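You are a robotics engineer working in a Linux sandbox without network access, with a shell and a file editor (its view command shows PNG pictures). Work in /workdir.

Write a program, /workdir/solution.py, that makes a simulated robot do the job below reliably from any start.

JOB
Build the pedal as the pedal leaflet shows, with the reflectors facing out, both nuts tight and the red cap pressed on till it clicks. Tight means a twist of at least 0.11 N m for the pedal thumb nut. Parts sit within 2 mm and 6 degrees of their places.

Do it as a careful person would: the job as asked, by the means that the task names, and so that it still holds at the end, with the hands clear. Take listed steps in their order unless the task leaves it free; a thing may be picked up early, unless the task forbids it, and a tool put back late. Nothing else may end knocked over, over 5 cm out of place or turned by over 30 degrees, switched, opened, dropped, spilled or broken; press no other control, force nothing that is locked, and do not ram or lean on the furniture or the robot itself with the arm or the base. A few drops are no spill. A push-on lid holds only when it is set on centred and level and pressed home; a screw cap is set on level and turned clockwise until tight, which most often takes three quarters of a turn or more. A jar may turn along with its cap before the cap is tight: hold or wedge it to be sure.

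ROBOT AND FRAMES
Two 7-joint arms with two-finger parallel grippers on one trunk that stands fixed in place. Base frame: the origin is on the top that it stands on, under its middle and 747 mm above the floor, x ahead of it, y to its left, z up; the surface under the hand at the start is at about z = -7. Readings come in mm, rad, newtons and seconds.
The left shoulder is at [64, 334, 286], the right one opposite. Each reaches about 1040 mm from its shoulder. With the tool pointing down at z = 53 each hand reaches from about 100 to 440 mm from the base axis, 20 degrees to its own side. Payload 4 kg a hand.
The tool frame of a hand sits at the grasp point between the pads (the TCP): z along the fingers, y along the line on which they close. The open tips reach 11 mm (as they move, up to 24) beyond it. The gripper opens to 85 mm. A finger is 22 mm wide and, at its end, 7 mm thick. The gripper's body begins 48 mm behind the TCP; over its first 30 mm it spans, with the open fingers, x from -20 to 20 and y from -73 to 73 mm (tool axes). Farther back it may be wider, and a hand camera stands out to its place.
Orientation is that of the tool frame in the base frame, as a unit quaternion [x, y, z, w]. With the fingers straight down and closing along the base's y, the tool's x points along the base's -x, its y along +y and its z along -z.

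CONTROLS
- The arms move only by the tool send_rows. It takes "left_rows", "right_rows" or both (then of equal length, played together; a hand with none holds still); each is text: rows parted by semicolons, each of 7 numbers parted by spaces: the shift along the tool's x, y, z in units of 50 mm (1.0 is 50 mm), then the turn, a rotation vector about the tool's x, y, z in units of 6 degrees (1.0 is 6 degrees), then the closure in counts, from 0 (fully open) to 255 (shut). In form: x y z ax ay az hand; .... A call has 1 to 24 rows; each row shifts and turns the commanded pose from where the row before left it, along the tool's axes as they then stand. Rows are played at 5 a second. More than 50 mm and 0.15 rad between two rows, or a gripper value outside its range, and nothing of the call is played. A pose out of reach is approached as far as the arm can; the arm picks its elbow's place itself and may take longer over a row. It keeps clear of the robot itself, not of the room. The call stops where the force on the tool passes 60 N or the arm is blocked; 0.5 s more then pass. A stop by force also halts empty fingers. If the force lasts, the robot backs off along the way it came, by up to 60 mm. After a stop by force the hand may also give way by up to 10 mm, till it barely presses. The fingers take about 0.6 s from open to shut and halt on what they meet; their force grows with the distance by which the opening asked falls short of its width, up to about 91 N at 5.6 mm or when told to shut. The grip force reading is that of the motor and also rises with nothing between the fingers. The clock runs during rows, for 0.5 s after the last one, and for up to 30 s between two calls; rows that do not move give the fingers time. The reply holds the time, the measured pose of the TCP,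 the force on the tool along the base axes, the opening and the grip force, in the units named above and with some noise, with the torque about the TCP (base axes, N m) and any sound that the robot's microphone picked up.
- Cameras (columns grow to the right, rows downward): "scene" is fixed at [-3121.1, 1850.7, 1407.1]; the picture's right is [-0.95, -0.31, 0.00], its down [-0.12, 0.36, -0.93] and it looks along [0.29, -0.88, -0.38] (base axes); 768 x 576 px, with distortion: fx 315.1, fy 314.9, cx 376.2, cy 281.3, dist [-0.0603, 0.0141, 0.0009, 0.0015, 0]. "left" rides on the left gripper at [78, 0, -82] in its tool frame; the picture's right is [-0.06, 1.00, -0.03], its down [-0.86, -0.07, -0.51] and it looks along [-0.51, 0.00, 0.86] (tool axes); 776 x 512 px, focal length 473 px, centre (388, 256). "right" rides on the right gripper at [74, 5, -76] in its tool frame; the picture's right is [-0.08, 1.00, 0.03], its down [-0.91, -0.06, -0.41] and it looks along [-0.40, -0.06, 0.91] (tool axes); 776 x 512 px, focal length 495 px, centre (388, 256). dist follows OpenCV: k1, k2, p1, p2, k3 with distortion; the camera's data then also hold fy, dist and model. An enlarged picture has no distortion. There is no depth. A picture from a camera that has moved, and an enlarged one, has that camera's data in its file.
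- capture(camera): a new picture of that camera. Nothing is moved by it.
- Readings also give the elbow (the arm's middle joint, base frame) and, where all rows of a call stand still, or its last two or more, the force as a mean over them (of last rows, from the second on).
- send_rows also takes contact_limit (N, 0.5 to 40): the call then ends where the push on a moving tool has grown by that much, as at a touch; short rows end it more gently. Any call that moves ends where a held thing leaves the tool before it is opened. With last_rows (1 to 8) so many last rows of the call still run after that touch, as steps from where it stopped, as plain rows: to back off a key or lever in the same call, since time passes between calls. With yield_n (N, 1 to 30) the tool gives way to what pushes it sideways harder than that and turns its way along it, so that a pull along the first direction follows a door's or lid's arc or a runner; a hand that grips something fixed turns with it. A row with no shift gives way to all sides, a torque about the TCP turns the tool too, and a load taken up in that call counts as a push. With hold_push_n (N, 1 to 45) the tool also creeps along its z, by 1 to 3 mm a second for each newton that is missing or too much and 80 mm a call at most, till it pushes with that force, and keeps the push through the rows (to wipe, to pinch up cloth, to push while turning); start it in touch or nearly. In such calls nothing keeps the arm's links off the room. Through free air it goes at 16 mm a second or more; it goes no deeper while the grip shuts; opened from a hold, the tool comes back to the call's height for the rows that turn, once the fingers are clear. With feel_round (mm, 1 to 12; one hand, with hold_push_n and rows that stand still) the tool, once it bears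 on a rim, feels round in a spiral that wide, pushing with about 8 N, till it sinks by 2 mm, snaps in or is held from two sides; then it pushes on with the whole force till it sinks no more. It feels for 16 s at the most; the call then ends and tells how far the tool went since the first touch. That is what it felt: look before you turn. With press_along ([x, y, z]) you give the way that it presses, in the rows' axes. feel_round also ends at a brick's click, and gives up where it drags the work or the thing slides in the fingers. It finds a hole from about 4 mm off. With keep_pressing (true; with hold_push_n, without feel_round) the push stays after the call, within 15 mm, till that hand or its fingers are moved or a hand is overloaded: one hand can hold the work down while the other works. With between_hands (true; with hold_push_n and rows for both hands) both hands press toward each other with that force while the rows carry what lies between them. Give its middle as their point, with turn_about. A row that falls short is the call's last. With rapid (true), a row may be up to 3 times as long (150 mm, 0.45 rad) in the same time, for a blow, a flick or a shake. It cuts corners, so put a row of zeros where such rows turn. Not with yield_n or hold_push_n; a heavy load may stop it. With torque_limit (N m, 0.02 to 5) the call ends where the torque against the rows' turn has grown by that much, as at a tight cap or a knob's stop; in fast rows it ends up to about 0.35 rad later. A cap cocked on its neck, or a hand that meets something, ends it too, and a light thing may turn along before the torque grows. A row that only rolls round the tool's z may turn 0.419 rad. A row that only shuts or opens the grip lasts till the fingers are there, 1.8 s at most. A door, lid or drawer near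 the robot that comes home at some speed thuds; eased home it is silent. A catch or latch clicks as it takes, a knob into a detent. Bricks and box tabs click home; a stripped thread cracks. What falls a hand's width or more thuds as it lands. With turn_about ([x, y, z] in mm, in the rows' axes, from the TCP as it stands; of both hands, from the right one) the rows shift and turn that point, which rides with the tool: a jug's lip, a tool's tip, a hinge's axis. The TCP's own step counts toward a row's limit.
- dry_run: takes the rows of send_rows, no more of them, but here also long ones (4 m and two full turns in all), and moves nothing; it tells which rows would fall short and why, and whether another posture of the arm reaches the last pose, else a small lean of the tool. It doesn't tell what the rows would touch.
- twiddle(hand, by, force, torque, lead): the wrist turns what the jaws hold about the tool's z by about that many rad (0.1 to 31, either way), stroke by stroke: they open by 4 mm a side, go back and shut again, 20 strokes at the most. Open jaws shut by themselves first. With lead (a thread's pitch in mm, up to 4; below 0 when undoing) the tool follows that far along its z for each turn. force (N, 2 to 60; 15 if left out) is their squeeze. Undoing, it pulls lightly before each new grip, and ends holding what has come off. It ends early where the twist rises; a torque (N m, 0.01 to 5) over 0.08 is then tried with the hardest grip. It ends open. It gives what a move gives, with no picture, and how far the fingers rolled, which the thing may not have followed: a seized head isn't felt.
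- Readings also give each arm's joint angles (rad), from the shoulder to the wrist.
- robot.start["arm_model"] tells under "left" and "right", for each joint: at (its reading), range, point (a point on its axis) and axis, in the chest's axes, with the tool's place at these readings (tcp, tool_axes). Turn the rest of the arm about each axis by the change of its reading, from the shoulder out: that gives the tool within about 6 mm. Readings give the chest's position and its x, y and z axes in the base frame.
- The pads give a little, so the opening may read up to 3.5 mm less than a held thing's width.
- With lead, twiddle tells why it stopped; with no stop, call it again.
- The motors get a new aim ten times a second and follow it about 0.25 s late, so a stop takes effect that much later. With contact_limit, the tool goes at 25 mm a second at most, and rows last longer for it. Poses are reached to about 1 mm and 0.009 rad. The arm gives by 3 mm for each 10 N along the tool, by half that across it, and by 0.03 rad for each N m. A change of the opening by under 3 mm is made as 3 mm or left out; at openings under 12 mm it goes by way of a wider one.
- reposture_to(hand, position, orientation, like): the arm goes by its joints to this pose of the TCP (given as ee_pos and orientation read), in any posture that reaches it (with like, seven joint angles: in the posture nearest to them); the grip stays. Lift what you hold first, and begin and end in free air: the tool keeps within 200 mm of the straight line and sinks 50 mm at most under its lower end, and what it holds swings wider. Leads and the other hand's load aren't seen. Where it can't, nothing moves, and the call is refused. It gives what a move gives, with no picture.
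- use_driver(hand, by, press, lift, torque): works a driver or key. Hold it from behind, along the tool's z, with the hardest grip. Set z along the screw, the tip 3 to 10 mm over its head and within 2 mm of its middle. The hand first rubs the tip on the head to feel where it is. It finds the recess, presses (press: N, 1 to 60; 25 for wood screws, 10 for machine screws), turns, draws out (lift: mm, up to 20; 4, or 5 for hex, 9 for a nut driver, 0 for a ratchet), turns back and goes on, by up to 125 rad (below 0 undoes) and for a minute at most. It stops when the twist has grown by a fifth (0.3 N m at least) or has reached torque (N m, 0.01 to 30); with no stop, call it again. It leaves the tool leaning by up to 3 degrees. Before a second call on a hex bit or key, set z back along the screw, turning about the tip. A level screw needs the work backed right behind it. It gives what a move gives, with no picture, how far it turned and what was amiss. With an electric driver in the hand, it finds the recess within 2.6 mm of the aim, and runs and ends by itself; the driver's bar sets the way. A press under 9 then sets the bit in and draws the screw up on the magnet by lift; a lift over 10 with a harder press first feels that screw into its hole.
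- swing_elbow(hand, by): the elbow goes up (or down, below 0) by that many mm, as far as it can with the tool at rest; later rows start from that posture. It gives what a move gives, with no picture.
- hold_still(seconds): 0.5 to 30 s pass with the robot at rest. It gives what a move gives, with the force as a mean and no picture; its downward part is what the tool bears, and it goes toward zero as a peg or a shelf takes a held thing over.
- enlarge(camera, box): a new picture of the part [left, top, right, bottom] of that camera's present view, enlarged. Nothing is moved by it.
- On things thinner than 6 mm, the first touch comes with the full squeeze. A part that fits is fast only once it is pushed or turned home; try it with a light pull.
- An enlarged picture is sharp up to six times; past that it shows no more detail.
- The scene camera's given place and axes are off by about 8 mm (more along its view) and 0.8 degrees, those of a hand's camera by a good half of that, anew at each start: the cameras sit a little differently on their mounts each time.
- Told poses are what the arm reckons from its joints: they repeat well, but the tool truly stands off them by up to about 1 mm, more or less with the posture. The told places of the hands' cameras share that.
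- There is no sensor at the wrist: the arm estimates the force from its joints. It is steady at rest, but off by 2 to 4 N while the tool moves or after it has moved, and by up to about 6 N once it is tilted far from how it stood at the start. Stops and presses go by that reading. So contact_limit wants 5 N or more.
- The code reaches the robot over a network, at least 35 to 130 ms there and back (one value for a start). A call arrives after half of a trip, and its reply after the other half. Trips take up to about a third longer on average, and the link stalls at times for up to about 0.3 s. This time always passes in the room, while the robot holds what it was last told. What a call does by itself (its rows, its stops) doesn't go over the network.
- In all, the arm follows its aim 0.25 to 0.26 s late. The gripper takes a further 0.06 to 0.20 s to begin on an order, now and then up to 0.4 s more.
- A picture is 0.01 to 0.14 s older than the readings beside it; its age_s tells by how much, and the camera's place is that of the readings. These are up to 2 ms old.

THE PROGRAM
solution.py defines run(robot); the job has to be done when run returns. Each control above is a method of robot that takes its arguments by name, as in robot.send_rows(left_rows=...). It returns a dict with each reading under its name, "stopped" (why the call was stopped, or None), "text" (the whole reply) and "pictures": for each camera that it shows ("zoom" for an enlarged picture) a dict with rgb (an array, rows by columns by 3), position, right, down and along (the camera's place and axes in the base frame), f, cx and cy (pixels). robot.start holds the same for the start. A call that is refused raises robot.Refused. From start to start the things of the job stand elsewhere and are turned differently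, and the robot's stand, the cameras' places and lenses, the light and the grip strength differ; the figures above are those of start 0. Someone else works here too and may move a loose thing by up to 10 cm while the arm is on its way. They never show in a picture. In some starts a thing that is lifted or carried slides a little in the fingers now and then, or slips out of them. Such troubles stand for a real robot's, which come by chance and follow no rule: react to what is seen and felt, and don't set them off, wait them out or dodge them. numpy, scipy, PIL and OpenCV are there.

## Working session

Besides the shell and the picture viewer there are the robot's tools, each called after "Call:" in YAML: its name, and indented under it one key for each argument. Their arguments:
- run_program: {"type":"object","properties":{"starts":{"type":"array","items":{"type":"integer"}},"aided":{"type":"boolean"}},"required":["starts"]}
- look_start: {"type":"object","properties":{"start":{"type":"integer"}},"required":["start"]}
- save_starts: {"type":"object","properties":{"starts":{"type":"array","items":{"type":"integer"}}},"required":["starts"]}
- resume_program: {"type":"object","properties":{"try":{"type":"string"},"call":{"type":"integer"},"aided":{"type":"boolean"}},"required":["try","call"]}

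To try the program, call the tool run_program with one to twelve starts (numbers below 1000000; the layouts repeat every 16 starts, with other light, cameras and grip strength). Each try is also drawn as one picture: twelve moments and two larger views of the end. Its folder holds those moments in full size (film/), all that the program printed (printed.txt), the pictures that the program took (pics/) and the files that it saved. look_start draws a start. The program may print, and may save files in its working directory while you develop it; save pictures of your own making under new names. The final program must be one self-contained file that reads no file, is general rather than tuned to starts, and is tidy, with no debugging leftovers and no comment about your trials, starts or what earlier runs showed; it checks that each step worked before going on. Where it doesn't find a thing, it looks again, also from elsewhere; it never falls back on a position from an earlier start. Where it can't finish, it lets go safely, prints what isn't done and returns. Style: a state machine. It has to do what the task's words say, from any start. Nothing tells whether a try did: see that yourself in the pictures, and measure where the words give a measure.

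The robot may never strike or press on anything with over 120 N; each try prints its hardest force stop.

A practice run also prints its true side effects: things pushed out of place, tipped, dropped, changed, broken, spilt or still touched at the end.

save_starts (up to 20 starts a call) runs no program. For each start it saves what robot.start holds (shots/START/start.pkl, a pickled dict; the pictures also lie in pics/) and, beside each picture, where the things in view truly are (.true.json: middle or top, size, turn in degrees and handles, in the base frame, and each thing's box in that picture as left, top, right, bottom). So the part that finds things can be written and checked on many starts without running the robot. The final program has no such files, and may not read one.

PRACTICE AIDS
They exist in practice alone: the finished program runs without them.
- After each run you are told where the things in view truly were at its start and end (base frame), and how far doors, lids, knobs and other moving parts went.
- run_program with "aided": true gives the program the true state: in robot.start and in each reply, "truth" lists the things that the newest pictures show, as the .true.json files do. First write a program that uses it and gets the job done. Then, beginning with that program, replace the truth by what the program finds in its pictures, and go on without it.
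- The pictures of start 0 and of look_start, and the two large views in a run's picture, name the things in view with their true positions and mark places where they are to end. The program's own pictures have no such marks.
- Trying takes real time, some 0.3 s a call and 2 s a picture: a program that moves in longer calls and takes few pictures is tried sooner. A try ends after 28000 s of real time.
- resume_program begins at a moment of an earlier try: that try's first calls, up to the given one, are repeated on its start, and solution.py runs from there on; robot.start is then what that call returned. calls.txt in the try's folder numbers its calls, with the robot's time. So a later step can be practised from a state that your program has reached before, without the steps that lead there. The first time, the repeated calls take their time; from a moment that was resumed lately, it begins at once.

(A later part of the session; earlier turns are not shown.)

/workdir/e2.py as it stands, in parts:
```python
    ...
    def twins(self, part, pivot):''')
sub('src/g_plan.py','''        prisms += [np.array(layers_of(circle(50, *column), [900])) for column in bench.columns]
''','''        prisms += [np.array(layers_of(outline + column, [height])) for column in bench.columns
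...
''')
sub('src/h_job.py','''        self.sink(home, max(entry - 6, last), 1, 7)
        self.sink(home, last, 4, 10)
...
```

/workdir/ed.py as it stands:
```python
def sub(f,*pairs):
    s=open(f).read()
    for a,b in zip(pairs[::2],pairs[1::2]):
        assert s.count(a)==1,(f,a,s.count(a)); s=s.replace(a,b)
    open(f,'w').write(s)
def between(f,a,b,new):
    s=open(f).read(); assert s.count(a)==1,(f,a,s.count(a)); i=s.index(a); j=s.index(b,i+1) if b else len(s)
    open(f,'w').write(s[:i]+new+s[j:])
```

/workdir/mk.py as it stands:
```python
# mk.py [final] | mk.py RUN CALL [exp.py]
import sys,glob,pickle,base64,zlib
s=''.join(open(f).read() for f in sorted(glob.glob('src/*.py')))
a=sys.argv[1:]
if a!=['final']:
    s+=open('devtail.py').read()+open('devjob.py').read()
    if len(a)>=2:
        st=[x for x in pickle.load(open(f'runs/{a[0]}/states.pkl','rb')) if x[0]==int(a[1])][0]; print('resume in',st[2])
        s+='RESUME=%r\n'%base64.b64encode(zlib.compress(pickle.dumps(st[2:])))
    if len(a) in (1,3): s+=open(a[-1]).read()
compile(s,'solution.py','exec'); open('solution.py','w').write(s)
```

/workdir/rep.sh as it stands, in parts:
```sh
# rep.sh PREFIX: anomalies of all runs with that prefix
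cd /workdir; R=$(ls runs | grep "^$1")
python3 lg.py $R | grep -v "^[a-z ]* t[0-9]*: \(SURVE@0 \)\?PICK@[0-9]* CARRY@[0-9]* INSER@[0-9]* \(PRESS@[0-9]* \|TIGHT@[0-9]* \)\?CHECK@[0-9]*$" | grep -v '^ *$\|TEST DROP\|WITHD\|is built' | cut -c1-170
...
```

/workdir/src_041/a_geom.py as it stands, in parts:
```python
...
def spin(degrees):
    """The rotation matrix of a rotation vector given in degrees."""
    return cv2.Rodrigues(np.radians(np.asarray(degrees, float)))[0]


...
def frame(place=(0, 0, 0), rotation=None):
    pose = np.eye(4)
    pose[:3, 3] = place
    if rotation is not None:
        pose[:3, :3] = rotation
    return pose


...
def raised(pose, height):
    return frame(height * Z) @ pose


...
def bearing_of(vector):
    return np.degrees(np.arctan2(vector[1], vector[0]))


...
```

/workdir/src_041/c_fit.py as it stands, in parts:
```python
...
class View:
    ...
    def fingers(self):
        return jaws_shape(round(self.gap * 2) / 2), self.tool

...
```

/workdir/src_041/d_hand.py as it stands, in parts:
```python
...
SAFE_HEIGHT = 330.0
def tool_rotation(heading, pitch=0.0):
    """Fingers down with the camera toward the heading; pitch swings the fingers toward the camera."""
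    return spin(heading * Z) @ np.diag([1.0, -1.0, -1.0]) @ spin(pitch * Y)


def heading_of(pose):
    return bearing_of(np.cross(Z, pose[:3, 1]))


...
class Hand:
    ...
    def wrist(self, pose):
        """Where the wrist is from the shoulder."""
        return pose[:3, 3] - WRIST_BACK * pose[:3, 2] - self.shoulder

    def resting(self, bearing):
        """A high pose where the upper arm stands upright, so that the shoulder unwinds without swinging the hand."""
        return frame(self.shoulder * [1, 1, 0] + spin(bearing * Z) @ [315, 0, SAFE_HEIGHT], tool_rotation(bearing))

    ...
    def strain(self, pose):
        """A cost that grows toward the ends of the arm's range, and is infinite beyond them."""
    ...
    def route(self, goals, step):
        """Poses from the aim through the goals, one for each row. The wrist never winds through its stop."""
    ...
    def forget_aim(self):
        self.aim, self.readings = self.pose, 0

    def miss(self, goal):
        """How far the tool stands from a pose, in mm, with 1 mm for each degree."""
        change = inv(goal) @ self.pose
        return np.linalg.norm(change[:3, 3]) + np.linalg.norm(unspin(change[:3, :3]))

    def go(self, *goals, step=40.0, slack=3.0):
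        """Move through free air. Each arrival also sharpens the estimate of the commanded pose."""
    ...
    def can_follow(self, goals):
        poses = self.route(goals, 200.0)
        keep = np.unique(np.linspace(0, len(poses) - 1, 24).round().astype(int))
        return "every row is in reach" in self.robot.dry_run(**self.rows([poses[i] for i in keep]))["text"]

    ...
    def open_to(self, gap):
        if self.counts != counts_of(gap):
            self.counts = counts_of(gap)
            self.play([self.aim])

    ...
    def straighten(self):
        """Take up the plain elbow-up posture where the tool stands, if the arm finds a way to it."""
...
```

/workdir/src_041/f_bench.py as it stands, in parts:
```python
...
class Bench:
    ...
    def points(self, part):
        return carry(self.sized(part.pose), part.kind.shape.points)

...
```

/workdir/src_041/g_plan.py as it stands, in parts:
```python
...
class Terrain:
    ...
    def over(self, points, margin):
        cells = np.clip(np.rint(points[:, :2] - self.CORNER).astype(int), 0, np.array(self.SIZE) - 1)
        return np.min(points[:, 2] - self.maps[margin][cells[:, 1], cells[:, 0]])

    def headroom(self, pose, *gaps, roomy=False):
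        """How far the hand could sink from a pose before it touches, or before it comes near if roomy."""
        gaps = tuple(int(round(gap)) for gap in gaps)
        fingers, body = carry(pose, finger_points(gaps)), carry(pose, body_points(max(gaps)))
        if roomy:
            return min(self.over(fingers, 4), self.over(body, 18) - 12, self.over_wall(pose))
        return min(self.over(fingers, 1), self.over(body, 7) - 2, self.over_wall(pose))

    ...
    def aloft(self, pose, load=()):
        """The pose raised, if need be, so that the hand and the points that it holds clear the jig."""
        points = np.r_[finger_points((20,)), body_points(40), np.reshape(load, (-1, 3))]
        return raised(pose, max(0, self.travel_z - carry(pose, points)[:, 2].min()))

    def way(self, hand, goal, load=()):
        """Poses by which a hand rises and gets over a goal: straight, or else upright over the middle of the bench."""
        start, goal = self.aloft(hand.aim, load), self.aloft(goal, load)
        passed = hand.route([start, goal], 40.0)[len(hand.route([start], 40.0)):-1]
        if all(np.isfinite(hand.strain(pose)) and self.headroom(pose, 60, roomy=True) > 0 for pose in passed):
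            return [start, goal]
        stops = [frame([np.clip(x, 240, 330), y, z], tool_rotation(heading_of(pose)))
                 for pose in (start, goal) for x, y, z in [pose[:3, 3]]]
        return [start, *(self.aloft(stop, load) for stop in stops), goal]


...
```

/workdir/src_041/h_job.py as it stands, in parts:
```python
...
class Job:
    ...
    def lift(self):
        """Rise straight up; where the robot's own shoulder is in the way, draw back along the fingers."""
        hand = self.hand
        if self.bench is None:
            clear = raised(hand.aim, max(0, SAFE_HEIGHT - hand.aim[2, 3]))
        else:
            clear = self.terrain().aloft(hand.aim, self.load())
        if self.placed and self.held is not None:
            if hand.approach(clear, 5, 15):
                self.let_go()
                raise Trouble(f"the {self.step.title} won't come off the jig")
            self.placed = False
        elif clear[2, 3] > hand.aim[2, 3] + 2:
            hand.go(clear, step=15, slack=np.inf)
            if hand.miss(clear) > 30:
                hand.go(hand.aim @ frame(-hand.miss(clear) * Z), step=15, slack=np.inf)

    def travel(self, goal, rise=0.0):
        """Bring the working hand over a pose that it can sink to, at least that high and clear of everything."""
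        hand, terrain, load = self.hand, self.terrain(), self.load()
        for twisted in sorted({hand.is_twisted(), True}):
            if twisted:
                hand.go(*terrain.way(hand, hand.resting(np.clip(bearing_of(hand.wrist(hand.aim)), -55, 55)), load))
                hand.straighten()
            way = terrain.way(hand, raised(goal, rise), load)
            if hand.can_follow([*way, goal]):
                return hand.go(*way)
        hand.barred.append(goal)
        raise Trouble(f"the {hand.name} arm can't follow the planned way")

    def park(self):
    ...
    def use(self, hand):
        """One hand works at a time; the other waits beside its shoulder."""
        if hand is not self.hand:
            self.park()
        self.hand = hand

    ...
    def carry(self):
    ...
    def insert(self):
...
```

```bash
cd /workdir && grep -n "\.way(" -r src *.py | grep -v "^solution" ; cat > /tmp/e.py <<'EOF'
import sys; sys.path.insert(0,'/workdir')
from ed import *
sub('src/h_job.py',
'''        """Rise straight up; where the robot's own shoulder is in the way, draw back along the fingers."""
        hand = self.hand
        if self.bench is None:
            clear = raised(hand.aim, max(0, SAFE_HEIGHT - hand.aim[2, 3]))
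        else:
            clear = self.terrain().aloft(hand.aim, self.load())
        if self.placed''',
'''        """Rise till the hand and what it holds are clear of everything on the bench."""
        hand = self.hand
        if self.bench is None:
            clear = raised(hand.aim, max(0, SAFE_HEIGHT - hand.aim[2, 3]))
        else:
            clear = self.terrain().aloft(hand.aim, self.load())
        if self.placed''',
'''            if hand.miss(clear) > 30:
                hand.go(hand.aim @ frame(-hand.miss(clear) * Z), step=15, slack=np.inf)
''',
'''            if hand.miss(clear) > 3 and self.bench is not None:
                self.rise_aside(clear[2, 3])

    def rise_aside(self, top):
        """Where the way straight up is barred, as by a shoulder, first draw back along the fingers or step aside."""
        hand, terrain, load = self.hand, self.terrain(), self.load()
        back = hand.aim @ frame((hand.aim[2, 3] - top) * Z)
        steps = [frame(distance * spin(angle * Z) @ X) @ hand.aim
                 for distance in (10, 25, 50, 100) for angle in range(0, 360, 45)]
        steps = [pose for pose in steps if min(terrain.headroom(pose, hand.gap), terrain.over(carry(pose, load), 4)) > 0]
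        ways = [[pose, raised(pose, top - pose[2, 3])] for pose in (back, *steps)]
        hand.go(*next(filter(hand.can_follow, ways), ways[0]), step=15, slack=np.inf)
''',
'''                hand.go(*terrain.way(hand, hand.resting(np.clip(bearing_of(hand.wrist(hand.aim)), -55, 55)), load))
                hand.straighten()
            way = terrain.way(hand, raised(goal, rise), load)
            if hand.can_follow([*way, goal]):
                return hand.go(*way)
''',
'''                ways = terrain.ways(hand, hand.resting(np.clip(bearing_of(hand.wrist(hand.aim)), -55, 55)), load)
                hand.go(*next(filter(hand.can_follow, ways), ways[0]))
                hand.straighten()
            for way in terrain.ways(hand, raised(goal, rise), load):
                if hand.can_follow([*way, goal]):
                    return hand.go(*way)
''')
sub('src/g_plan.py',
'''        return np.min(points[:, 2] - self.maps[margin][cells[:, 1], cells[:, 0]])''',
'''        return np.min(points[:, 2] - self.maps[margin][cells[:, 1], cells[:, 0]], initial=np.inf)''',
'''    def way(self, hand, goal, load=()):
        """Poses by which a hand rises and gets over a goal: straight, or else upright over the middle of the bench."""
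        start, goal = self.aloft(hand.aim, load), self.aloft(goal, load)
        passed = hand.route([start, goal], 40.0)[len(hand.route([start], 40.0)):-1]
        if all(np.isfinite(hand.strain(pose)) and self.headroom(pose, 60, roomy=True) > 0 for pose in passed):
            return [start, goal]
        stops = [frame([np.clip(x, 240, 330), y, z], tool_rotation(heading_of(pose)))
                 for pose in (start, goal) for x, y, z in [pose[:3, 3]]]
        return [start, *(self.aloft(stop, load) for stop in stops), goal]
''',
'''    def ways(self, hand, goal, load=()):
        """Ways for a hand to rise and get over a goal: straight, if that is clear, and over the middle of the bench."""
        start, goal = self.aloft(hand.aim, load), self.aloft(goal, load)
        stops = [frame([np.clip(x, 240, 330), y, z], tool_rotation(heading_of(pose)))
                 for pose in (start, goal) for x, y, z in [pose[:3, 3]]]
        roundabout = [start, *(self.aloft(stop, load) for stop in stops), goal]
        passed = hand.route([start, goal], 40.0)[len(hand.route([start], 40.0)):-1]
        if all(np.isfinite(hand.strain(pose)) and self.headroom(pose, 60, roomy=True) > 0 for pose in passed):
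            return [[start, goal], roundabout]
        return [roundabout]
''')
EOF
python3 /tmp/e.py && awk 'length>120{print FILENAME": "FNR}' src/*.py; cat stress.py; python3 mk.py 043_start130 174
```

```text
src/h_job.py:104:                hand.go(*terrain.way(hand, hand.resting(np.clip(bearing_of(hand.wrist(hand.aim)), -55, 55)), load))
src/h_job.py:106:            way = terrain.way(hand, raised(goal, rise), load)
src/h_job.py: 105
# dev only: let go of each part early, once, to exercise the recovery
LEAFLET.insert(8, LEAFLET.pop())
DROPPED=set(); RNG=[None]
_lift=Job.lift
def lift(s):
    import inspect
    if s.held is not None and not s.placed and s.step.title not in DROPPED and inspect.stack()[1].function=='pick':
        if RNG[0] is None: RNG[0]=np.random.default_rng(int(abs(s.bench.jig[0,3])*1000))
        DROPPED.add(s.step.title); h=s.hand; r=RNG[0]; a=h.aim
        up=raised(a,45); tip=spin(r.uniform(0,360)*Z)@X*r.uniform(0,22)
        up2=frame(up[:3,3],spin(tip)@up[:3,:3])
        h.go(up,step=15,slack=np.inf)
        if s.terrain().headroom(up2,40,roomy=True)>0: h.go(up2,slack=np.inf)
        h.open_to(s.grasp.width+10); log('  >> TEST DROP')
        h.go(up,slack=np.inf)
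    _lift(s)
Job.lift=lift
def tighten(s):
    log('  >> TEST END'); return State.WITHDRAW
Job.tighten=tighten
resume in choose
```

```bash
cd /workdir && python3 - <<'EOF'
from ed import *
sub('src/h_job.py',
'''        steps = [pose for pose in steps if min(terrain.headroom(pose, hand.gap), terrain.over(carry(pose, load), 4)) > 0]
        ways = [[pose, raised(pose, top - pose[2, 3])] for pose in (back, *steps)]
''',
'''        free = [at for at in steps if terrain.headroom(at, hand.gap) > 0 and terrain.over(carry(at, load), 4) > 0]
        ways = [[pose, raised(pose, top - pose[2, 3])] for pose in (back, *free)]
''')
EOF
awk 'length>120{print FILENAME": "FNR}' src/*.py; python3 mk.py 043_start130 174
```

```text
resume in choose
```

Call:
resume_program:
  try: "043_start130"
  call: 174
  aided: false

```text
start 130: the program ran to its end; ended at 884 s after 179 calls; force stops 0; side effects: none; picture: runs/044_start130/film.png
truly, at the start (base frame, mm): pedal reflector middle [317.0, 360.0, 32.0], turned 85.0 degrees; pedal reflector middle [307.0, 277.0, 32.0], turned 80.0 degrees; pedal end plate middle [345.0, -131.0, 15.0], turned -95.0 degrees; pedal thumb nut middle [242.0, -19.0, 9.0], turned 21.0 degrees; pedal thumb nut middle [290.0, -79.0, 9.0], turned 111.0 degrees; dust cap middle [302.0, -317.0, -2.0], turned 59.0 degrees; pedal leaflet middle [615.0, -169.0, 123.0], turned -90.0 degrees; cassette leaflet middle [609.0, 312.0, 123.0], turned -90.0 degrees; pedal board middle [294.0, 84.0, 5.0], turned -90.0 degrees; pedal spindle in its jig middle [243.0, 84.0, 58.0], turned -90.0 degrees
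truly, at the end (base frame, mm): pedal barrel middle [244.0, 84.0, 70.0], turned 18.0 degrees; rubber tread block middle [244.0, 112.0, 70.0], turned 90.0 degrees; pedal reflector middle [244.0, 48.0, 70.0], turned -90.0 degrees; rubber tread block middle [244.0, 56.0, 70.0], turned -90.0 degrees; pedal reflector middle [244.0, 121.0, 70.0], turned 90.0 degrees; pedal end plate middle [244.0, 84.0, 101.0], turned -90.0 degrees; pedal thumb nut middle [244.0, 58.0, 109.0], turned -75.0 degrees; pedal thumb nut middle [244.0, 110.0, 109.0], turned 19.0 degrees; dust cap middle [244.0, 84.0, 110.0], turned 44.0 degrees
The second tread block is home.
The first reflector is home.
The second reflector is home.
The end plate is home.
The first thumb nut is home.
The second thumb nut is home.
The red cap is home.
The pedal is built.
```

```bash
cd /workdir && cat > exp4.py <<'EOF'

def experiment(job, robot):
    b = job.bench
    fake = np.array([[0, 0, 75.0]])
    for hi, sy in ((0, 1), (1, -1), (1, 1), (0, -1)):
        hand = job.hands[hi]
        job.load = lambda: np.zeros((0, 3))
        job.use(hand); hand.open_to(20)
        for x, y, hd, pitch in ((150, 292, -10, 0), (165, 335, 0, 0), (120, 240, -60, 0), (150, 250, 90, 0), (170, 300, 60, 0), (150, 300, 0, -30), (140, 400, 20, -38), (150, 330, 180, 45)):
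            job.load = lambda: np.zeros((0, 3))
            pose = frame([x, sy * y, 135], tool_rotation(sy * hd, pitch))
            if not np.isfinite(hand.strain(pose) + hand.strain(raised(pose, 60))): continue
            try:
                job.travel(pose); hand.go(pose)
            except Trouble as t:
                print(hand.name, x, sy * y, hd, pitch, 'no way in:', t); hand.forget_aim(); job.lift(); continue
            job.load = lambda: fake
            c0 = robot.calls
            try:
                job.lift(); p = hand.pose[:3, 3].copy(); want = job.terrain().aloft(hand.aim, fake)[2, 3]
                job.travel(frame(b.jig[:3, 3] + 150 * Z, tool_rotation(0)))
                print(hand.name, x, sy * y, hd, pitch, 'rose to', p, 'want %.0f' % want, 'calls', robot.calls - c0, 'ok')
            except Trouble as t:
                print(hand.name, x, sy * y, hd, pitch, 'rose to', p, 'want %.0f' % want, 'STUCK', t); hand.forget_aim()
    job.load = lambda: np.zeros((0, 3))
    job.park()
EOF
python3 mk.py 043_start130 174 exp4.py
```

```text
resume in choose
```

Call:
resume_program:
  try: "043_start130"
  call: 174
  aided: false

```text
start 130: the program ran to its end; ended at 426 s after 110 calls; force stops 0; side effects: none; picture: runs/045_start130/film.png
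truly, at the start (base frame, mm): pedal reflector middle [317.0, 360.0, 32.0], turned 85.0 degrees; pedal reflector middle [307.0, 277.0, 32.0], turned 80.0 degrees; pedal end plate middle [345.0, -131.0, 15.0], turned -95.0 degrees; pedal thumb nut middle [242.0, -19.0, 9.0], turned 21.0 degrees; pedal thumb nut middle [290.0, -79.0, 9.0], turned 111.0 degrees; dust cap middle [302.0, -317.0, -2.0], turned 59.0 degrees; pedal leaflet middle [615.0, -169.0, 123.0], turned -90.0 degrees; cassette leaflet middle [609.0, 312.0, 123.0], turned -90.0 degrees; pedal board middle [294.0, 84.0, 5.0], turned -90.0 degrees; pedal spindle in its jig middle [243.0, 84.0, 58.0], turned -90.0 degrees
truly, at the end (base frame, mm): pedal bearing middle [243.0, 84.0, 97.0], turned 84.0 degrees; pedal barrel middle [243.0, 84.0, 70.0], turned 18.0 degrees; rubber tread block middle [156.0, 292.0, 21.0], turned -9.0 degrees; pedal reflector middle [317.0, 360.0, 32.0], turned 85.0 degrees; rubber tread block middle [243.0, 56.0, 70.0], turned -91.0 degrees; pedal reflector middle [308.0, 277.0, 32.0], turned 80.0 degrees; pedal end plate middle [346.0, -131.0, 15.0], turned -95.0 degrees; pedal thumb nut middle [242.0, -19.0, 9.0], turned 21.0 degrees; dust cap middle [302.0, -317.0, -2.0], turned 59.0 degrees
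right 150 292 -10 0 no way in: the right arm can't follow the planned way
right 165 335 0 0 no way in: the right arm can't follow the planned way
right 120 240 -60 0 no way in: the right arm can't follow the planned way
right 150 250 90 0 no way in: the right arm can't follow the planned way
right 170 300 60 0 no way in: the right arm can't follow the planned way
right 150 300 0 -30 rose to [150.6 300.6 196.3] want 196 calls 3 ok
left 150 -292 -10 0 no way in: the left arm can't follow the planned way
left 165 -335 0 0 no way in: the left arm can't follow the planned way
left 120 -240 -60 0 no way in: the left arm can't follow the planned way
left 150 -250 90 0 no way in: the left arm can't follow the planned way
left 170 -300 60 0 no way in: the left arm can't follow the planned way
left 150 -300 0 -30 rose to [ 150.8 -300.   195.6] want 196 calls 3 ok
left 150 300 0 -30 rose to [150.5 299.  196.3] want 196 calls 3 ok
left 140 400 20 -38 rose to [140.3 400.1 190.5] want 190 calls 6 ok
right 150 -300 0 -30 rose to [ 149.6 -300.1  196.5] want 196 calls 3 ok
right 140 -400 20 -38 rose to [ 141.  -400.2  190.3] want 190 calls 3 ok
```

```bash
cd /workdir && python3 mk.py && df -h /workdir | tail -1 && du -sh runs
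```

```text
/dev/vda        252G   12G   71G  14% /
9.6G	runs
```

Call:
run_program:
  starts: [139,140,141,142,143,144,145,146,147,148,149,150]
  aided: false

```text
start 139: the program ran to its end; ended at 941 s after 352 calls; force stops 0; side effects: none; picture: runs/046_start139/film.png
truly, at the start (base frame, mm): pedal reflector middle [303.0, 343.0, 31.0], turned 80.0 degrees; pedal reflector middle [297.0, 222.0, 31.0], turned 103.0 degrees; pedal leaflet middle [531.0, -237.0, 119.0], turned -96.0 degrees; cassette leaflet middle [588.0, 284.0, 119.0], turned -92.0 degrees; pedal board middle [268.0, 63.0, 4.0], turned -92.0 degrees; pedal spindle in its jig middle [216.0, 64.0, 58.0], turned -92.0 degrees
truly, at the end (base frame, mm): pedal bearing middle [216.0, 64.0, 98.0], turned -125.0 degrees; pedal bearing middle [216.0, 64.0, 44.0], turned -122.0 degrees; pedal barrel middle [216.0, 64.0, 71.0], turned 5.0 degrees; rubber tread block middle [217.0, 93.0, 71.0], turned 88.0 degrees; rubber tread block middle [216.0, 36.0, 71.0], turned -92.0 degrees; pedal reflector middle [215.0, 27.0, 70.0], turned 88.0 degrees; pedal end plate middle [216.0, 64.0, 103.0], turned 88.0 degrees; pedal thumb nut middle [216.0, 38.0, 111.0], turned -12.0 degrees; pedal thumb nut middle [217.0, 91.0, 111.0], turned -74.0 degrees; dust cap middle [216.0, 64.0, 111.0], turned -61.0 degrees
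The lower bearing is home.
The barrel is home.
The upper bearing is home.
The first tread block is home.
The second tread block is home.
The first reflector is home.
The second reflector is home.
The end plate is home.
The first thumb nut is home.
The second thumb nut is home.
The red cap is home.
The pedal is built.

start 140: the program ran to its end; ended at 1132 s after 400 calls; force stops 0; side effects: none; picture: runs/046_start140/film.png
truly, at the start (base frame, mm): rubber tread block middle [99.0, 25.0, 28.0], turned 100.0 degrees; pedal end plate middle [295.0, -283.0, 22.0], turned -89.0 degrees; pedal thumb nut middle [307.0, -351.0, 16.0], turned -138.0 degrees; pedal leaflet middle [501.0, -310.0, 125.0], turned -90.0 degrees; cassette leaflet middle [565.0, 156.0, 125.0], turned -92.0 degrees; pedal board middle [241.0, -61.0, 11.0], turned -92.0 degrees; pedal spindle in its jig middle [188.0, -58.0, 66.0], turned -92.0 degrees; bicycle bell middle [774.0, -89.0, 46.0], turned 30.0 degrees
truly, at the end (base frame, mm): pedal bearing middle [189.0, -59.0, 52.0], turned -117.0 degrees; pedal bearing middle [189.0, -58.0, 107.0], turned -14.0 degrees; pedal barrel middle [189.0, -58.0, 79.0], turned -59.0 degrees; rubber tread block middle [188.0, -87.0, 79.0], turned -94.0 degrees; pedal reflector middle [191.0, -21.0, 78.0], turned -94.0 degrees; rubber tread block middle [191.0, -30.0, 79.0], turned 87.0 degrees; pedal reflector middle [188.0, -96.0, 78.0], turned -94.0 degrees; pedal end plate middle [190.0, -59.0, 112.0], turned -93.0 degrees; pedal thumb nut middle [188.0, -86.0, 120.0], turned -104.0 degrees; pedal thumb nut middle [191.0, -32.0, 120.0], turned -115.0 degrees; dust cap middle [189.0, -59.0, 121.0], turned 50.0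 degrees
The lower bearing is home.
The barrel is home.
The upper bearing is home.
The first tread block is home.
The second tread block is home.
The first reflector is home.
The second reflector is home.
The end plate is home.
pick: the fingers met something on their way to the thumb nut
The first thumb nut is home.
The second thumb nut is home.
The red cap is home.
The pedal is built.

start 141: the program ran to its end; ended at 1052 s after 343 calls; force stops 0; side effects: none; picture: runs/046_start141/film.png
truly, at the start (base frame, mm): rubber tread block middle [294.0, 211.0, 36.0], turned -178.0 degrees; pedal reflector middle [254.0, 246.0, 35.0], turned 80.0 degrees; rubber tread block middle [140.0, -81.0, 25.0], turned 114.0 degrees; pedal reflector middle [269.0, 173.0, 35.0], turned 91.0 degrees; pedal end plate middle [338.0, -249.0, 18.0], turned -103.0 degrees; pedal thumb nut middle [377.0, -236.0, 12.0], turned 122.0 degrees; pedal leaflet middle [583.0, -237.0, 119.0], turned -92.0 degrees; pedal board middle [266.0, -29.0, 7.0], turned -87.0 degrees; pedal spindle in its jig middle [213.0, -32.0, 63.0], turned -87.0 degrees; cassette leaflet middle [569.0, 214.0, 119.0], turned -87.0 degrees
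truly, at the end (base frame, mm): pedal bearing middle [212.0, -32.0, 103.0], turned 80.0 degrees; pedal bearing middle [212.0, -32.0, 48.0], turned -99.0 degrees; pedal barrel middle [212.0, -32.0, 76.0], turned -25.0 degrees; rubber tread block middle [211.0, -2.0, 76.0], turned 92.0 degrees; pedal reflector middle [211.0, 7.0, 75.0], turned 93.0 degrees; rubber tread block middle [214.0, -60.0, 76.0], turned -85.0 degrees; pedal reflector middle [215.0, -69.0, 75.0], turned 95.0 degrees; pedal end plate middle [213.0, -32.0, 108.0], turned -88.0 degrees; pedal thumb nut middle [214.0, -59.0, 117.0], turned 82.0 degrees; pedal thumb nut middle [211.0, -5.0, 117.0], turned -139.0 degrees; dust cap middle [212.0, -32.0, 117.0], turned -3.0 degrees
The lower bearing is home.
The barrel is home.
The upper bearing is home.
The first tread block is home.
The second tread block is home.
The first reflector is home.
The second reflector is home.
The end plate is home.
The first thumb nut is home.
The second thumb nut is home.
The red cap is home.
The pedal is built.

start 142: the program ran to its end; ended at 860 s after 340 calls; force stops 0; side effects: none; picture: runs/046_start142/film.png
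truly, at the start (base frame, mm): rubber tread block middle [396.0, 271.0, 34.0], turned -92.0 degrees; rubber tread block middle [351.0, 273.0, 34.0], turned 97.0 degrees; pedal end plate middle [332.0, -151.0, 17.0], turned -107.0 degrees; dust cap middle [412.0, -171.0, 0.0], turned -61.0 degrees; cassette leaflet middle [619.0, 270.0, 125.0], turned -95.0 degrees; pedal leaflet middle [565.0, -219.0, 125.0], turned -101.0 degrees; pedal board middle [288.0, 65.0, 6.0], turned -95.0 degrees; pedal spindle in its jig middle [237.0, 69.0, 60.0], turned -95.0 degrees
truly, at the end (base frame, mm): pedal bearing middle [237.0, 69.0, 99.0], turned -110.0 degrees; pedal bearing middle [237.0, 69.0, 46.0], turned -124.0 degrees; pedal barrel middle [237.0, 69.0, 73.0], turned 33.0 degrees; rubber tread block middle [239.0, 97.0, 73.0], turned 84.0 degrees; pedal reflector middle [235.0, 33.0, 72.0], turned -94.0 degrees; rubber tread block middle [235.0, 41.0, 73.0], turned -94.0 degrees; pedal reflector middle [240.0, 106.0, 72.0], turned -95.0 degrees; pedal end plate middle [237.0, 69.0, 104.0], turned -94.0 degrees; pedal thumb nut middle [239.0, 95.0, 112.0], turned -123.0 degrees; pedal thumb nut middle [235.0, 43.0, 112.0], turned -163.0 degrees; dust cap middle [237.0, 69.0, 112.0], turned -95.0 degrees
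The lower bearing is home.
The barrel is home.
The upper bearing is home.
The first tread block is home.
The second tread block is home.
The first reflector is home.
The second reflector is home.
The end plate is home.
The first thumb nut is home.
The second thumb nut is home.
The red cap is home.
The pedal is built.

start 143: the program ran to its end; ended at 959 s after 392 calls; force stops 0; side effects: none; picture: runs/046_start143/film.png
truly, at the start (base frame, mm): rubber tread block middle [362.0, -40.0, 41.0], turned 91.0 degrees; pedal end plate middle [317.0, -437.0, 23.0], turned -65.0 degrees; pedal thumb nut middle [377.0, -426.0, 6.0], turned 156.0 degrees; dust cap middle [295.0, -507.0, 17.0], turned 2.0 degrees; pedal leaflet middle [532.0, -517.0, 136.0], turned -94.0 degrees; cassette leaflet middle [581.0, 4.0, 136.0], turned -91.0 degrees
truly, at the end (base frame, mm): pedal barrel middle [211.0, -220.0, 80.0], turned 22.0 degrees; rubber tread block middle [211.0, -192.0, 80.0], turned 89.0 degrees; pedal reflector middle [209.0, -257.0, 79.0], turned 88.0 degrees; rubber tread block middle [210.0, -248.0, 80.0], turned -92.0 degrees; pedal reflector middle [211.0, -183.0, 79.0], turned 89.0 degrees; pedal end plate middle [210.0, -220.0, 112.0], turned 89.0 degrees; pedal thumb nut middle [211.0, -193.0, 120.0], turned 106.0 degrees; pedal thumb nut middle [210.0, -247.0, 120.0], turned 165.0 degrees; dust cap middle [211.0, -220.0, 120.0], turned 65.0 degrees
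The lower bearing is home.
The barrel is home.
pick: the left arm can't follow the planned way
The upper bearing is home.
The first tread block is home.
The second tread block is home.
The first reflector is home.
The second reflector is home.
The end plate is home.
The first thumb nut is home.
The second thumb nut is home.
pick: the red cap is no longer under the fingers
The red cap is home.
The pedal is built.

start 144: the program ran to its end; ended at 1177 s after 491 calls; force stops 0; side effects: none; picture: runs/046_start144/film.png
truly, at the start (base frame, mm): pedal barrel middle [321.0, -398.0, 37.0], turned -140.0 degrees; cassette leaflet middle [552.0, 156.0, 117.0], turned -85.0 degrees; pedal leaflet middle [570.0, -291.0, 117.0], turned -88.0 degrees; pedal board middle [260.0, -101.0, 7.0], turned -85.0 degrees
truly, at the end (base frame, mm): pedal bearing middle [206.0, -107.0, 49.0], turned -121.0 degrees; pedal barrel middle [206.0, -107.0, 77.0], turned -26.0 degrees; rubber tread block middle [209.0, -136.0, 77.0], turned -86.0 degrees; pedal reflector middle [209.0, -146.0, 76.0], turned 97.0 degrees; rubber tread block middle [204.0, -77.0, 77.0], turned 95.0 degrees; pedal reflector middle [203.0, -68.0, 76.0], turned 95.0 degrees; pedal end plate middle [206.0, -107.0, 110.0], turned -85.0 degrees; pedal thumb nut middle [208.0, -134.0, 119.0], turned 141.0 degrees; pedal thumb nut middle [204.0, -79.0, 119.0], turned -83.0 degrees; dust cap middle [206.0, -107.0, 120.0], turned 7.0 degrees
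The lower bearing is home.
The barrel is home.
The upper bearing is home.
The first tread block is home.
The second tread block is home.
The first reflector is home.
The second reflector is home.
The end plate is home.
The first thumb nut is home.
pick: the thumb nut slipped out as it was lifted
pick: the thumb nut slipped out as it was lifted
The second thumb nut is home.
The red cap is home.
The pedal is built.

start 145: the program ran to its end; ended at 1018 s after 412 calls; force stops 0; side effects: none; picture: runs/046_start145/film.png
truly, at the start (base frame, mm): rubber tread block middle [193.0, 167.0, 38.0], turned 2.0 degrees; pedal end plate middle [341.0, -272.0, 21.0], turned 99.0 degrees; pedal thumb nut middle [418.0, -186.0, 4.0], turned 86.0 degrees; cassette leaflet middle [569.0, 182.0, 124.0], turned -87.0 degrees; pedal leaflet middle [559.0, -255.0, 124.0], turned -87.0 degrees; pedal board middle [268.0, -63.0, 10.0], turned -87.0 degrees; pedal spindle in its jig middle [216.0, -66.0, 64.0], turned -87.0 degrees; bicycle bell middle [759.0, -33.0, 46.0], turned -18.0 degrees
truly, at the end (base frame, mm): pedal bearing middle [216.0, -66.0, 103.0], turned -110.0 degrees; pedal barrel middle [216.0, -66.0, 76.0], turned -14.0 degrees; rubber tread block middle [217.0, -94.0, 76.0], turned -88.0 degrees; pedal reflector middle [218.0, -102.0, 76.0], turned 92.0 degrees; rubber tread block middle [215.0, -37.0, 76.0], turned 93.0 degrees; pedal reflector middle [215.0, -29.0, 76.0], turned 92.0 degrees; pedal end plate middle [216.0, -65.0, 108.0], turned 93.0 degrees; pedal thumb nut middle [215.0, -40.0, 116.0], turned -145.0 degrees; pedal thumb nut middle [218.0, -92.0, 116.0], turned -15.0 degrees; dust cap middle [216.0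, -66.0, 116.0], turned 58.0 degrees
The lower bearing is home.
The barrel is home.
The upper bearing is home.
The first tread block is home.
The second tread block is home.
The first reflector is home.
The second reflector is home.
carry: the left arm was stopped on its way: stopped in row 9 (left hand): the held thing left the tool; the commanded pose is now the measured one
check: the end plate is not on the jig
The end plate is home.
The first thumb nut is home.
The second thumb nut is home.
The red cap is home.
The pedal is built.

start 146: the program ran to its end; ended at 868 s after 350 calls; force stops 0; side effects: none; picture: runs/046_start146/film.png
truly, at the start (base frame, mm): pedal end plate middle [345.0, -131.0, 15.0], turned -95.0 degrees; pedal leaflet middle [615.0, -170.0, 123.0], turned -90.0 degrees; cassette leaflet middle [609.0, 312.0, 123.0], turned -90.0 degrees; pedal board middle [294.0, 84.0, 5.0], turned -90.0 degrees; pedal spindle in its jig middle [243.0, 84.0, 58.0], turned -90.0 degrees
truly, at the end (base frame, mm): pedal bearing middle [243.0, 84.0, 44.0], turned -131.0 degrees; pedal bearing middle [243.0, 84.0, 97.0], turned 85.0 degrees; pedal barrel middle [243.0, 84.0, 70.0], turned 22.0 degrees; rubber tread block middle [243.0, 112.0, 70.0], turned 90.0 degrees; rubber tread block middle [243.0, 57.0, 70.0], turned -90.0 degrees; pedal reflector middle [243.0, 48.0, 70.0], turned 90.0 degrees; pedal end plate middle [243.0, 84.0, 101.0], turned -90.0 degrees; pedal thumb nut middle [243.0, 110.0, 109.0], turned -68.0 degrees; pedal thumb nut middle [243.0, 58.0, 109.0], turned 21.0 degrees; dust cap middle [243.0, 84.0, 110.0], turned 43.0 degrees
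The lower bearing is home.
The barrel is home.
The upper bearing is home.
The first tread block is home.
The second tread block is home.
The first reflector is home.
The second reflector is home.
The end plate is home.
The first thumb nut is home.
The second thumb nut is home.
The red cap is home.
The pedal is built.

start 147: the program ran to its end; ended at 1040 s after 360 calls; force stops 0; side effects: none; picture: runs/046_start147/film.png
truly, at the start (base frame, mm): rubber tread block middle [218.0, 182.0, 41.0], turned -139.0 degrees; pedal leaflet middle [546.0, -244.0, 123.0], turned -77.0 degrees; cassette leaflet middle [556.0, 249.0, 123.0], turned -84.0 degrees; pedal board middle [268.0, -12.0, 11.0], turned -84.0 degrees; pedal spindle in its jig middle [213.0, -18.0, 69.0], turned -84.0 degrees
truly, at the end (base frame, mm): pedal bearing middle [213.0, -19.0, 53.0], turned 16.0 degrees; pedal bearing middle [213.0, -19.0, 110.0], turned -80.0 degrees; pedal barrel middle [213.0, -18.0, 82.0], turned -4.0 degrees; rubber tread block middle [216.0, -48.0, 82.0], turned -85.0 degrees; pedal reflector middle [217.0, -57.0, 81.0], turned 95.0 degrees; rubber tread block middle [210.0, 12.0, 82.0], turned 95.0 degrees; pedal reflector middle [209.0, 21.0, 81.0], turned 96.0 degrees; pedal end plate middle [213.0, -19.0, 115.0], turned 95.0 degrees; pedal thumb nut middle [216.0, -47.0, 124.0], turned -118.0 degrees; pedal thumb nut middle [211.0, 9.0, 124.0], turned -15.0 degrees; dust cap middle [213.0, -19.0, 124.0], turned -55.0 degrees
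The lower bearing is home.
The barrel is home.
The upper bearing is home.
The first tread block is home.
The second tread block is home.
The first reflector is home.
The second reflector is home.
The end plate is home.
The first thumb nut is home.
The second thumb nut is home.
The red cap is home.
The pedal is built.

start 148: the program ran to its end; ended at 1218 s after 425 calls; force stops 0; side effects: none; picture: runs/046_start148/film.png
truly, at the start (base frame, mm): cassette leaflet middle [586.0, 147.0, 123.0], turned -93.0 degrees; pedal leaflet middle [538.0, -325.0, 123.0], turned -88.0 degrees; bicycle bell middle [778.0, -89.0, 41.0], turned -22.0 degrees; pedal board middle [263.0, -69.0, 7.0], turned -93.0 degrees; bicycle bell middle [894.0, -31.0, 41.0], turned -35.0 degrees
truly, at the end (base frame, mm): pedal bearing middle [210.0, -66.0, 48.0], turned -120.0 degrees; pedal bearing middle [209.0, -66.0, 103.0], turned 11.0 degrees; pedal barrel middle [209.0, -66.0, 75.0], turned 37.0 degrees; rubber tread block middle [208.0, -95.0, 75.0], turned -93.0 degrees; pedal reflector middle [211.0, -28.0, 74.0], turned -92.0 degrees; rubber tread block middle [211.0, -37.0, 75.0], turned 88.0 degrees; pedal reflector middle [208.0, -104.0, 74.0], turned 87.0 degrees; pedal end plate middle [209.0, -65.0, 108.0], turned 87.0 degrees; pedal thumb nut middle [211.0, -39.0, 116.0], turned -88.0 degrees; pedal thumb nut middle [208.0, -93.0, 116.0], turned -17.0 degrees; dust cap middle [209.0, -66.0, 117.0], turned 57.0 degrees
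The lower bearing is home.
The barrel is home.
The upper bearing is home.
The first tread block is home.
The second tread block is home.
The first reflector is home.
The second reflector is home.
The end plate is home.
The first thumb nut is home.
insert: the second thumb nut went down beside its seat
The second thumb nut is home.
The red cap is home.
The pedal is built.

start 149: the program ran to its end; ended at 1091 s after 399 calls; force stops 0; side effects: none; picture: runs/046_start149/film.png
truly, at the start (base frame, mm): rubber tread block middle [199.0, 256.0, 34.0], turned 25.0 degrees; rubber tread block middle [380.0, 219.0, 34.0], turned 57.0 degrees; pedal leaflet middle [505.0, -293.0, 128.0], turned -92.0 degrees; cassette leaflet middle [598.0, 221.0, 128.0], turned -93.0 degrees; pedal board middle [272.0, 8.0, 6.0], turned -93.0 degrees; pedal spindle in its jig middle [221.0, 11.0, 60.0], turned -93.0 degrees
truly, at the end (base frame, mm): pedal barrel middle [220.0, 11.0, 73.0], turned 102.0 degrees; rubber tread block middle [222.0, 39.0, 73.0], turned 87.0 degrees; pedal reflector middle [219.0, -26.0, 72.0], turned 89.0 degrees; rubber tread block middle [219.0, -17.0, 73.0], turned -93.0 degrees; pedal end plate middle [221.0, 10.0, 104.0], turned 87.0 degrees; pedal thumb nut middle [222.0, 37.0, 112.0], turned -12.0 degrees; pedal thumb nut middle [219.0, -16.0, 112.0], turned 172.0 degrees; dust cap middle [221.0, 10.0, 113.0], turned 87.0 degrees
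The lower bearing is home.
The barrel is home.
The upper bearing is home.
The first tread block is home.
The second tread block is home.
The first reflector is home.
The second reflector is home.
The end plate is home.
carry: the left arm was stopped on its way: stopped in row 10 (left hand): the held thing left the tool; the commanded pose is now the measured one
check: the first thumb nut is not on the jig
The first thumb nut is home.
The second thumb nut is home.
The red cap is home.
The pedal is built.

start 150: the program ran to its end; ended at 1038 s after 419 calls; force stops 1, the hardest at 60 N; side effects: none; picture: runs/046_start150/film.png
truly, at the start (base frame, mm): rubber tread block middle [456.0, 158.0, 25.0], turned -167.0 degrees; pedal thumb nut middle [410.0, -213.0, 1.0], turned 60.0 degrees; pedal leaflet middle [545.0, -294.0, 133.0], turned -97.0 degrees; cassette leaflet middle [646.0, 187.0, 133.0], turned -97.0 degrees; pedal board middle [308.0, -6.0, 8.0], turned -97.0 degrees; bicycle bell middle [806.0, -94.0, 41.0], turned 14.0 degrees; pedal spindle in its jig middle [255.0, 0.0, 64.0], turned -97.0 degrees; bicycle bell middle [889.0, -98.0, 41.0], turned 47.0 degrees
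truly, at the end (base frame, mm): pedal bearing middle [254.0, 0.0, 104.0], turned -139.0 degrees; pedal bearing middle [254.0, 0.0, 49.0], turned -111.0 degrees; pedal barrel middle [254.0, 0.0, 77.0], turned 57.0 degrees; rubber tread block middle [258.0, 29.0, 77.0], turned 82.0 degrees; pedal reflector middle [260.0, 38.0, 76.0], turned 81.0 degrees; rubber tread block middle [250.0, -29.0, 77.0], turned -98.0 degrees; pedal reflector middle [248.0, -37.0, 76.0], turned 82.0 degrees; pedal end plate middle [254.0, 0.0, 109.0], turned 82.0 degrees; pedal thumb nut middle [250.0, -27.0, 117.0], turned -28.0 degrees; pedal thumb nut middle [257.0, 27.0, 117.0], turned 109.0 degrees; dust cap middle [254.0, 0.0, 118.0], turned -143.0 degrees
The lower bearing is home.
check: the barrel stands 7.5 mm high
The barrel is home.
The upper bearing is home.
The first tread block is home.
The second tread block is home.
The first reflector is home.
The second reflector is home.
The end plate is home.
The first thumb nut is home.
The second thumb nut is home.
pick: the fingers closed to 17.6 mm, not on the red cap
The red cap is home.
The pedal is built.
```

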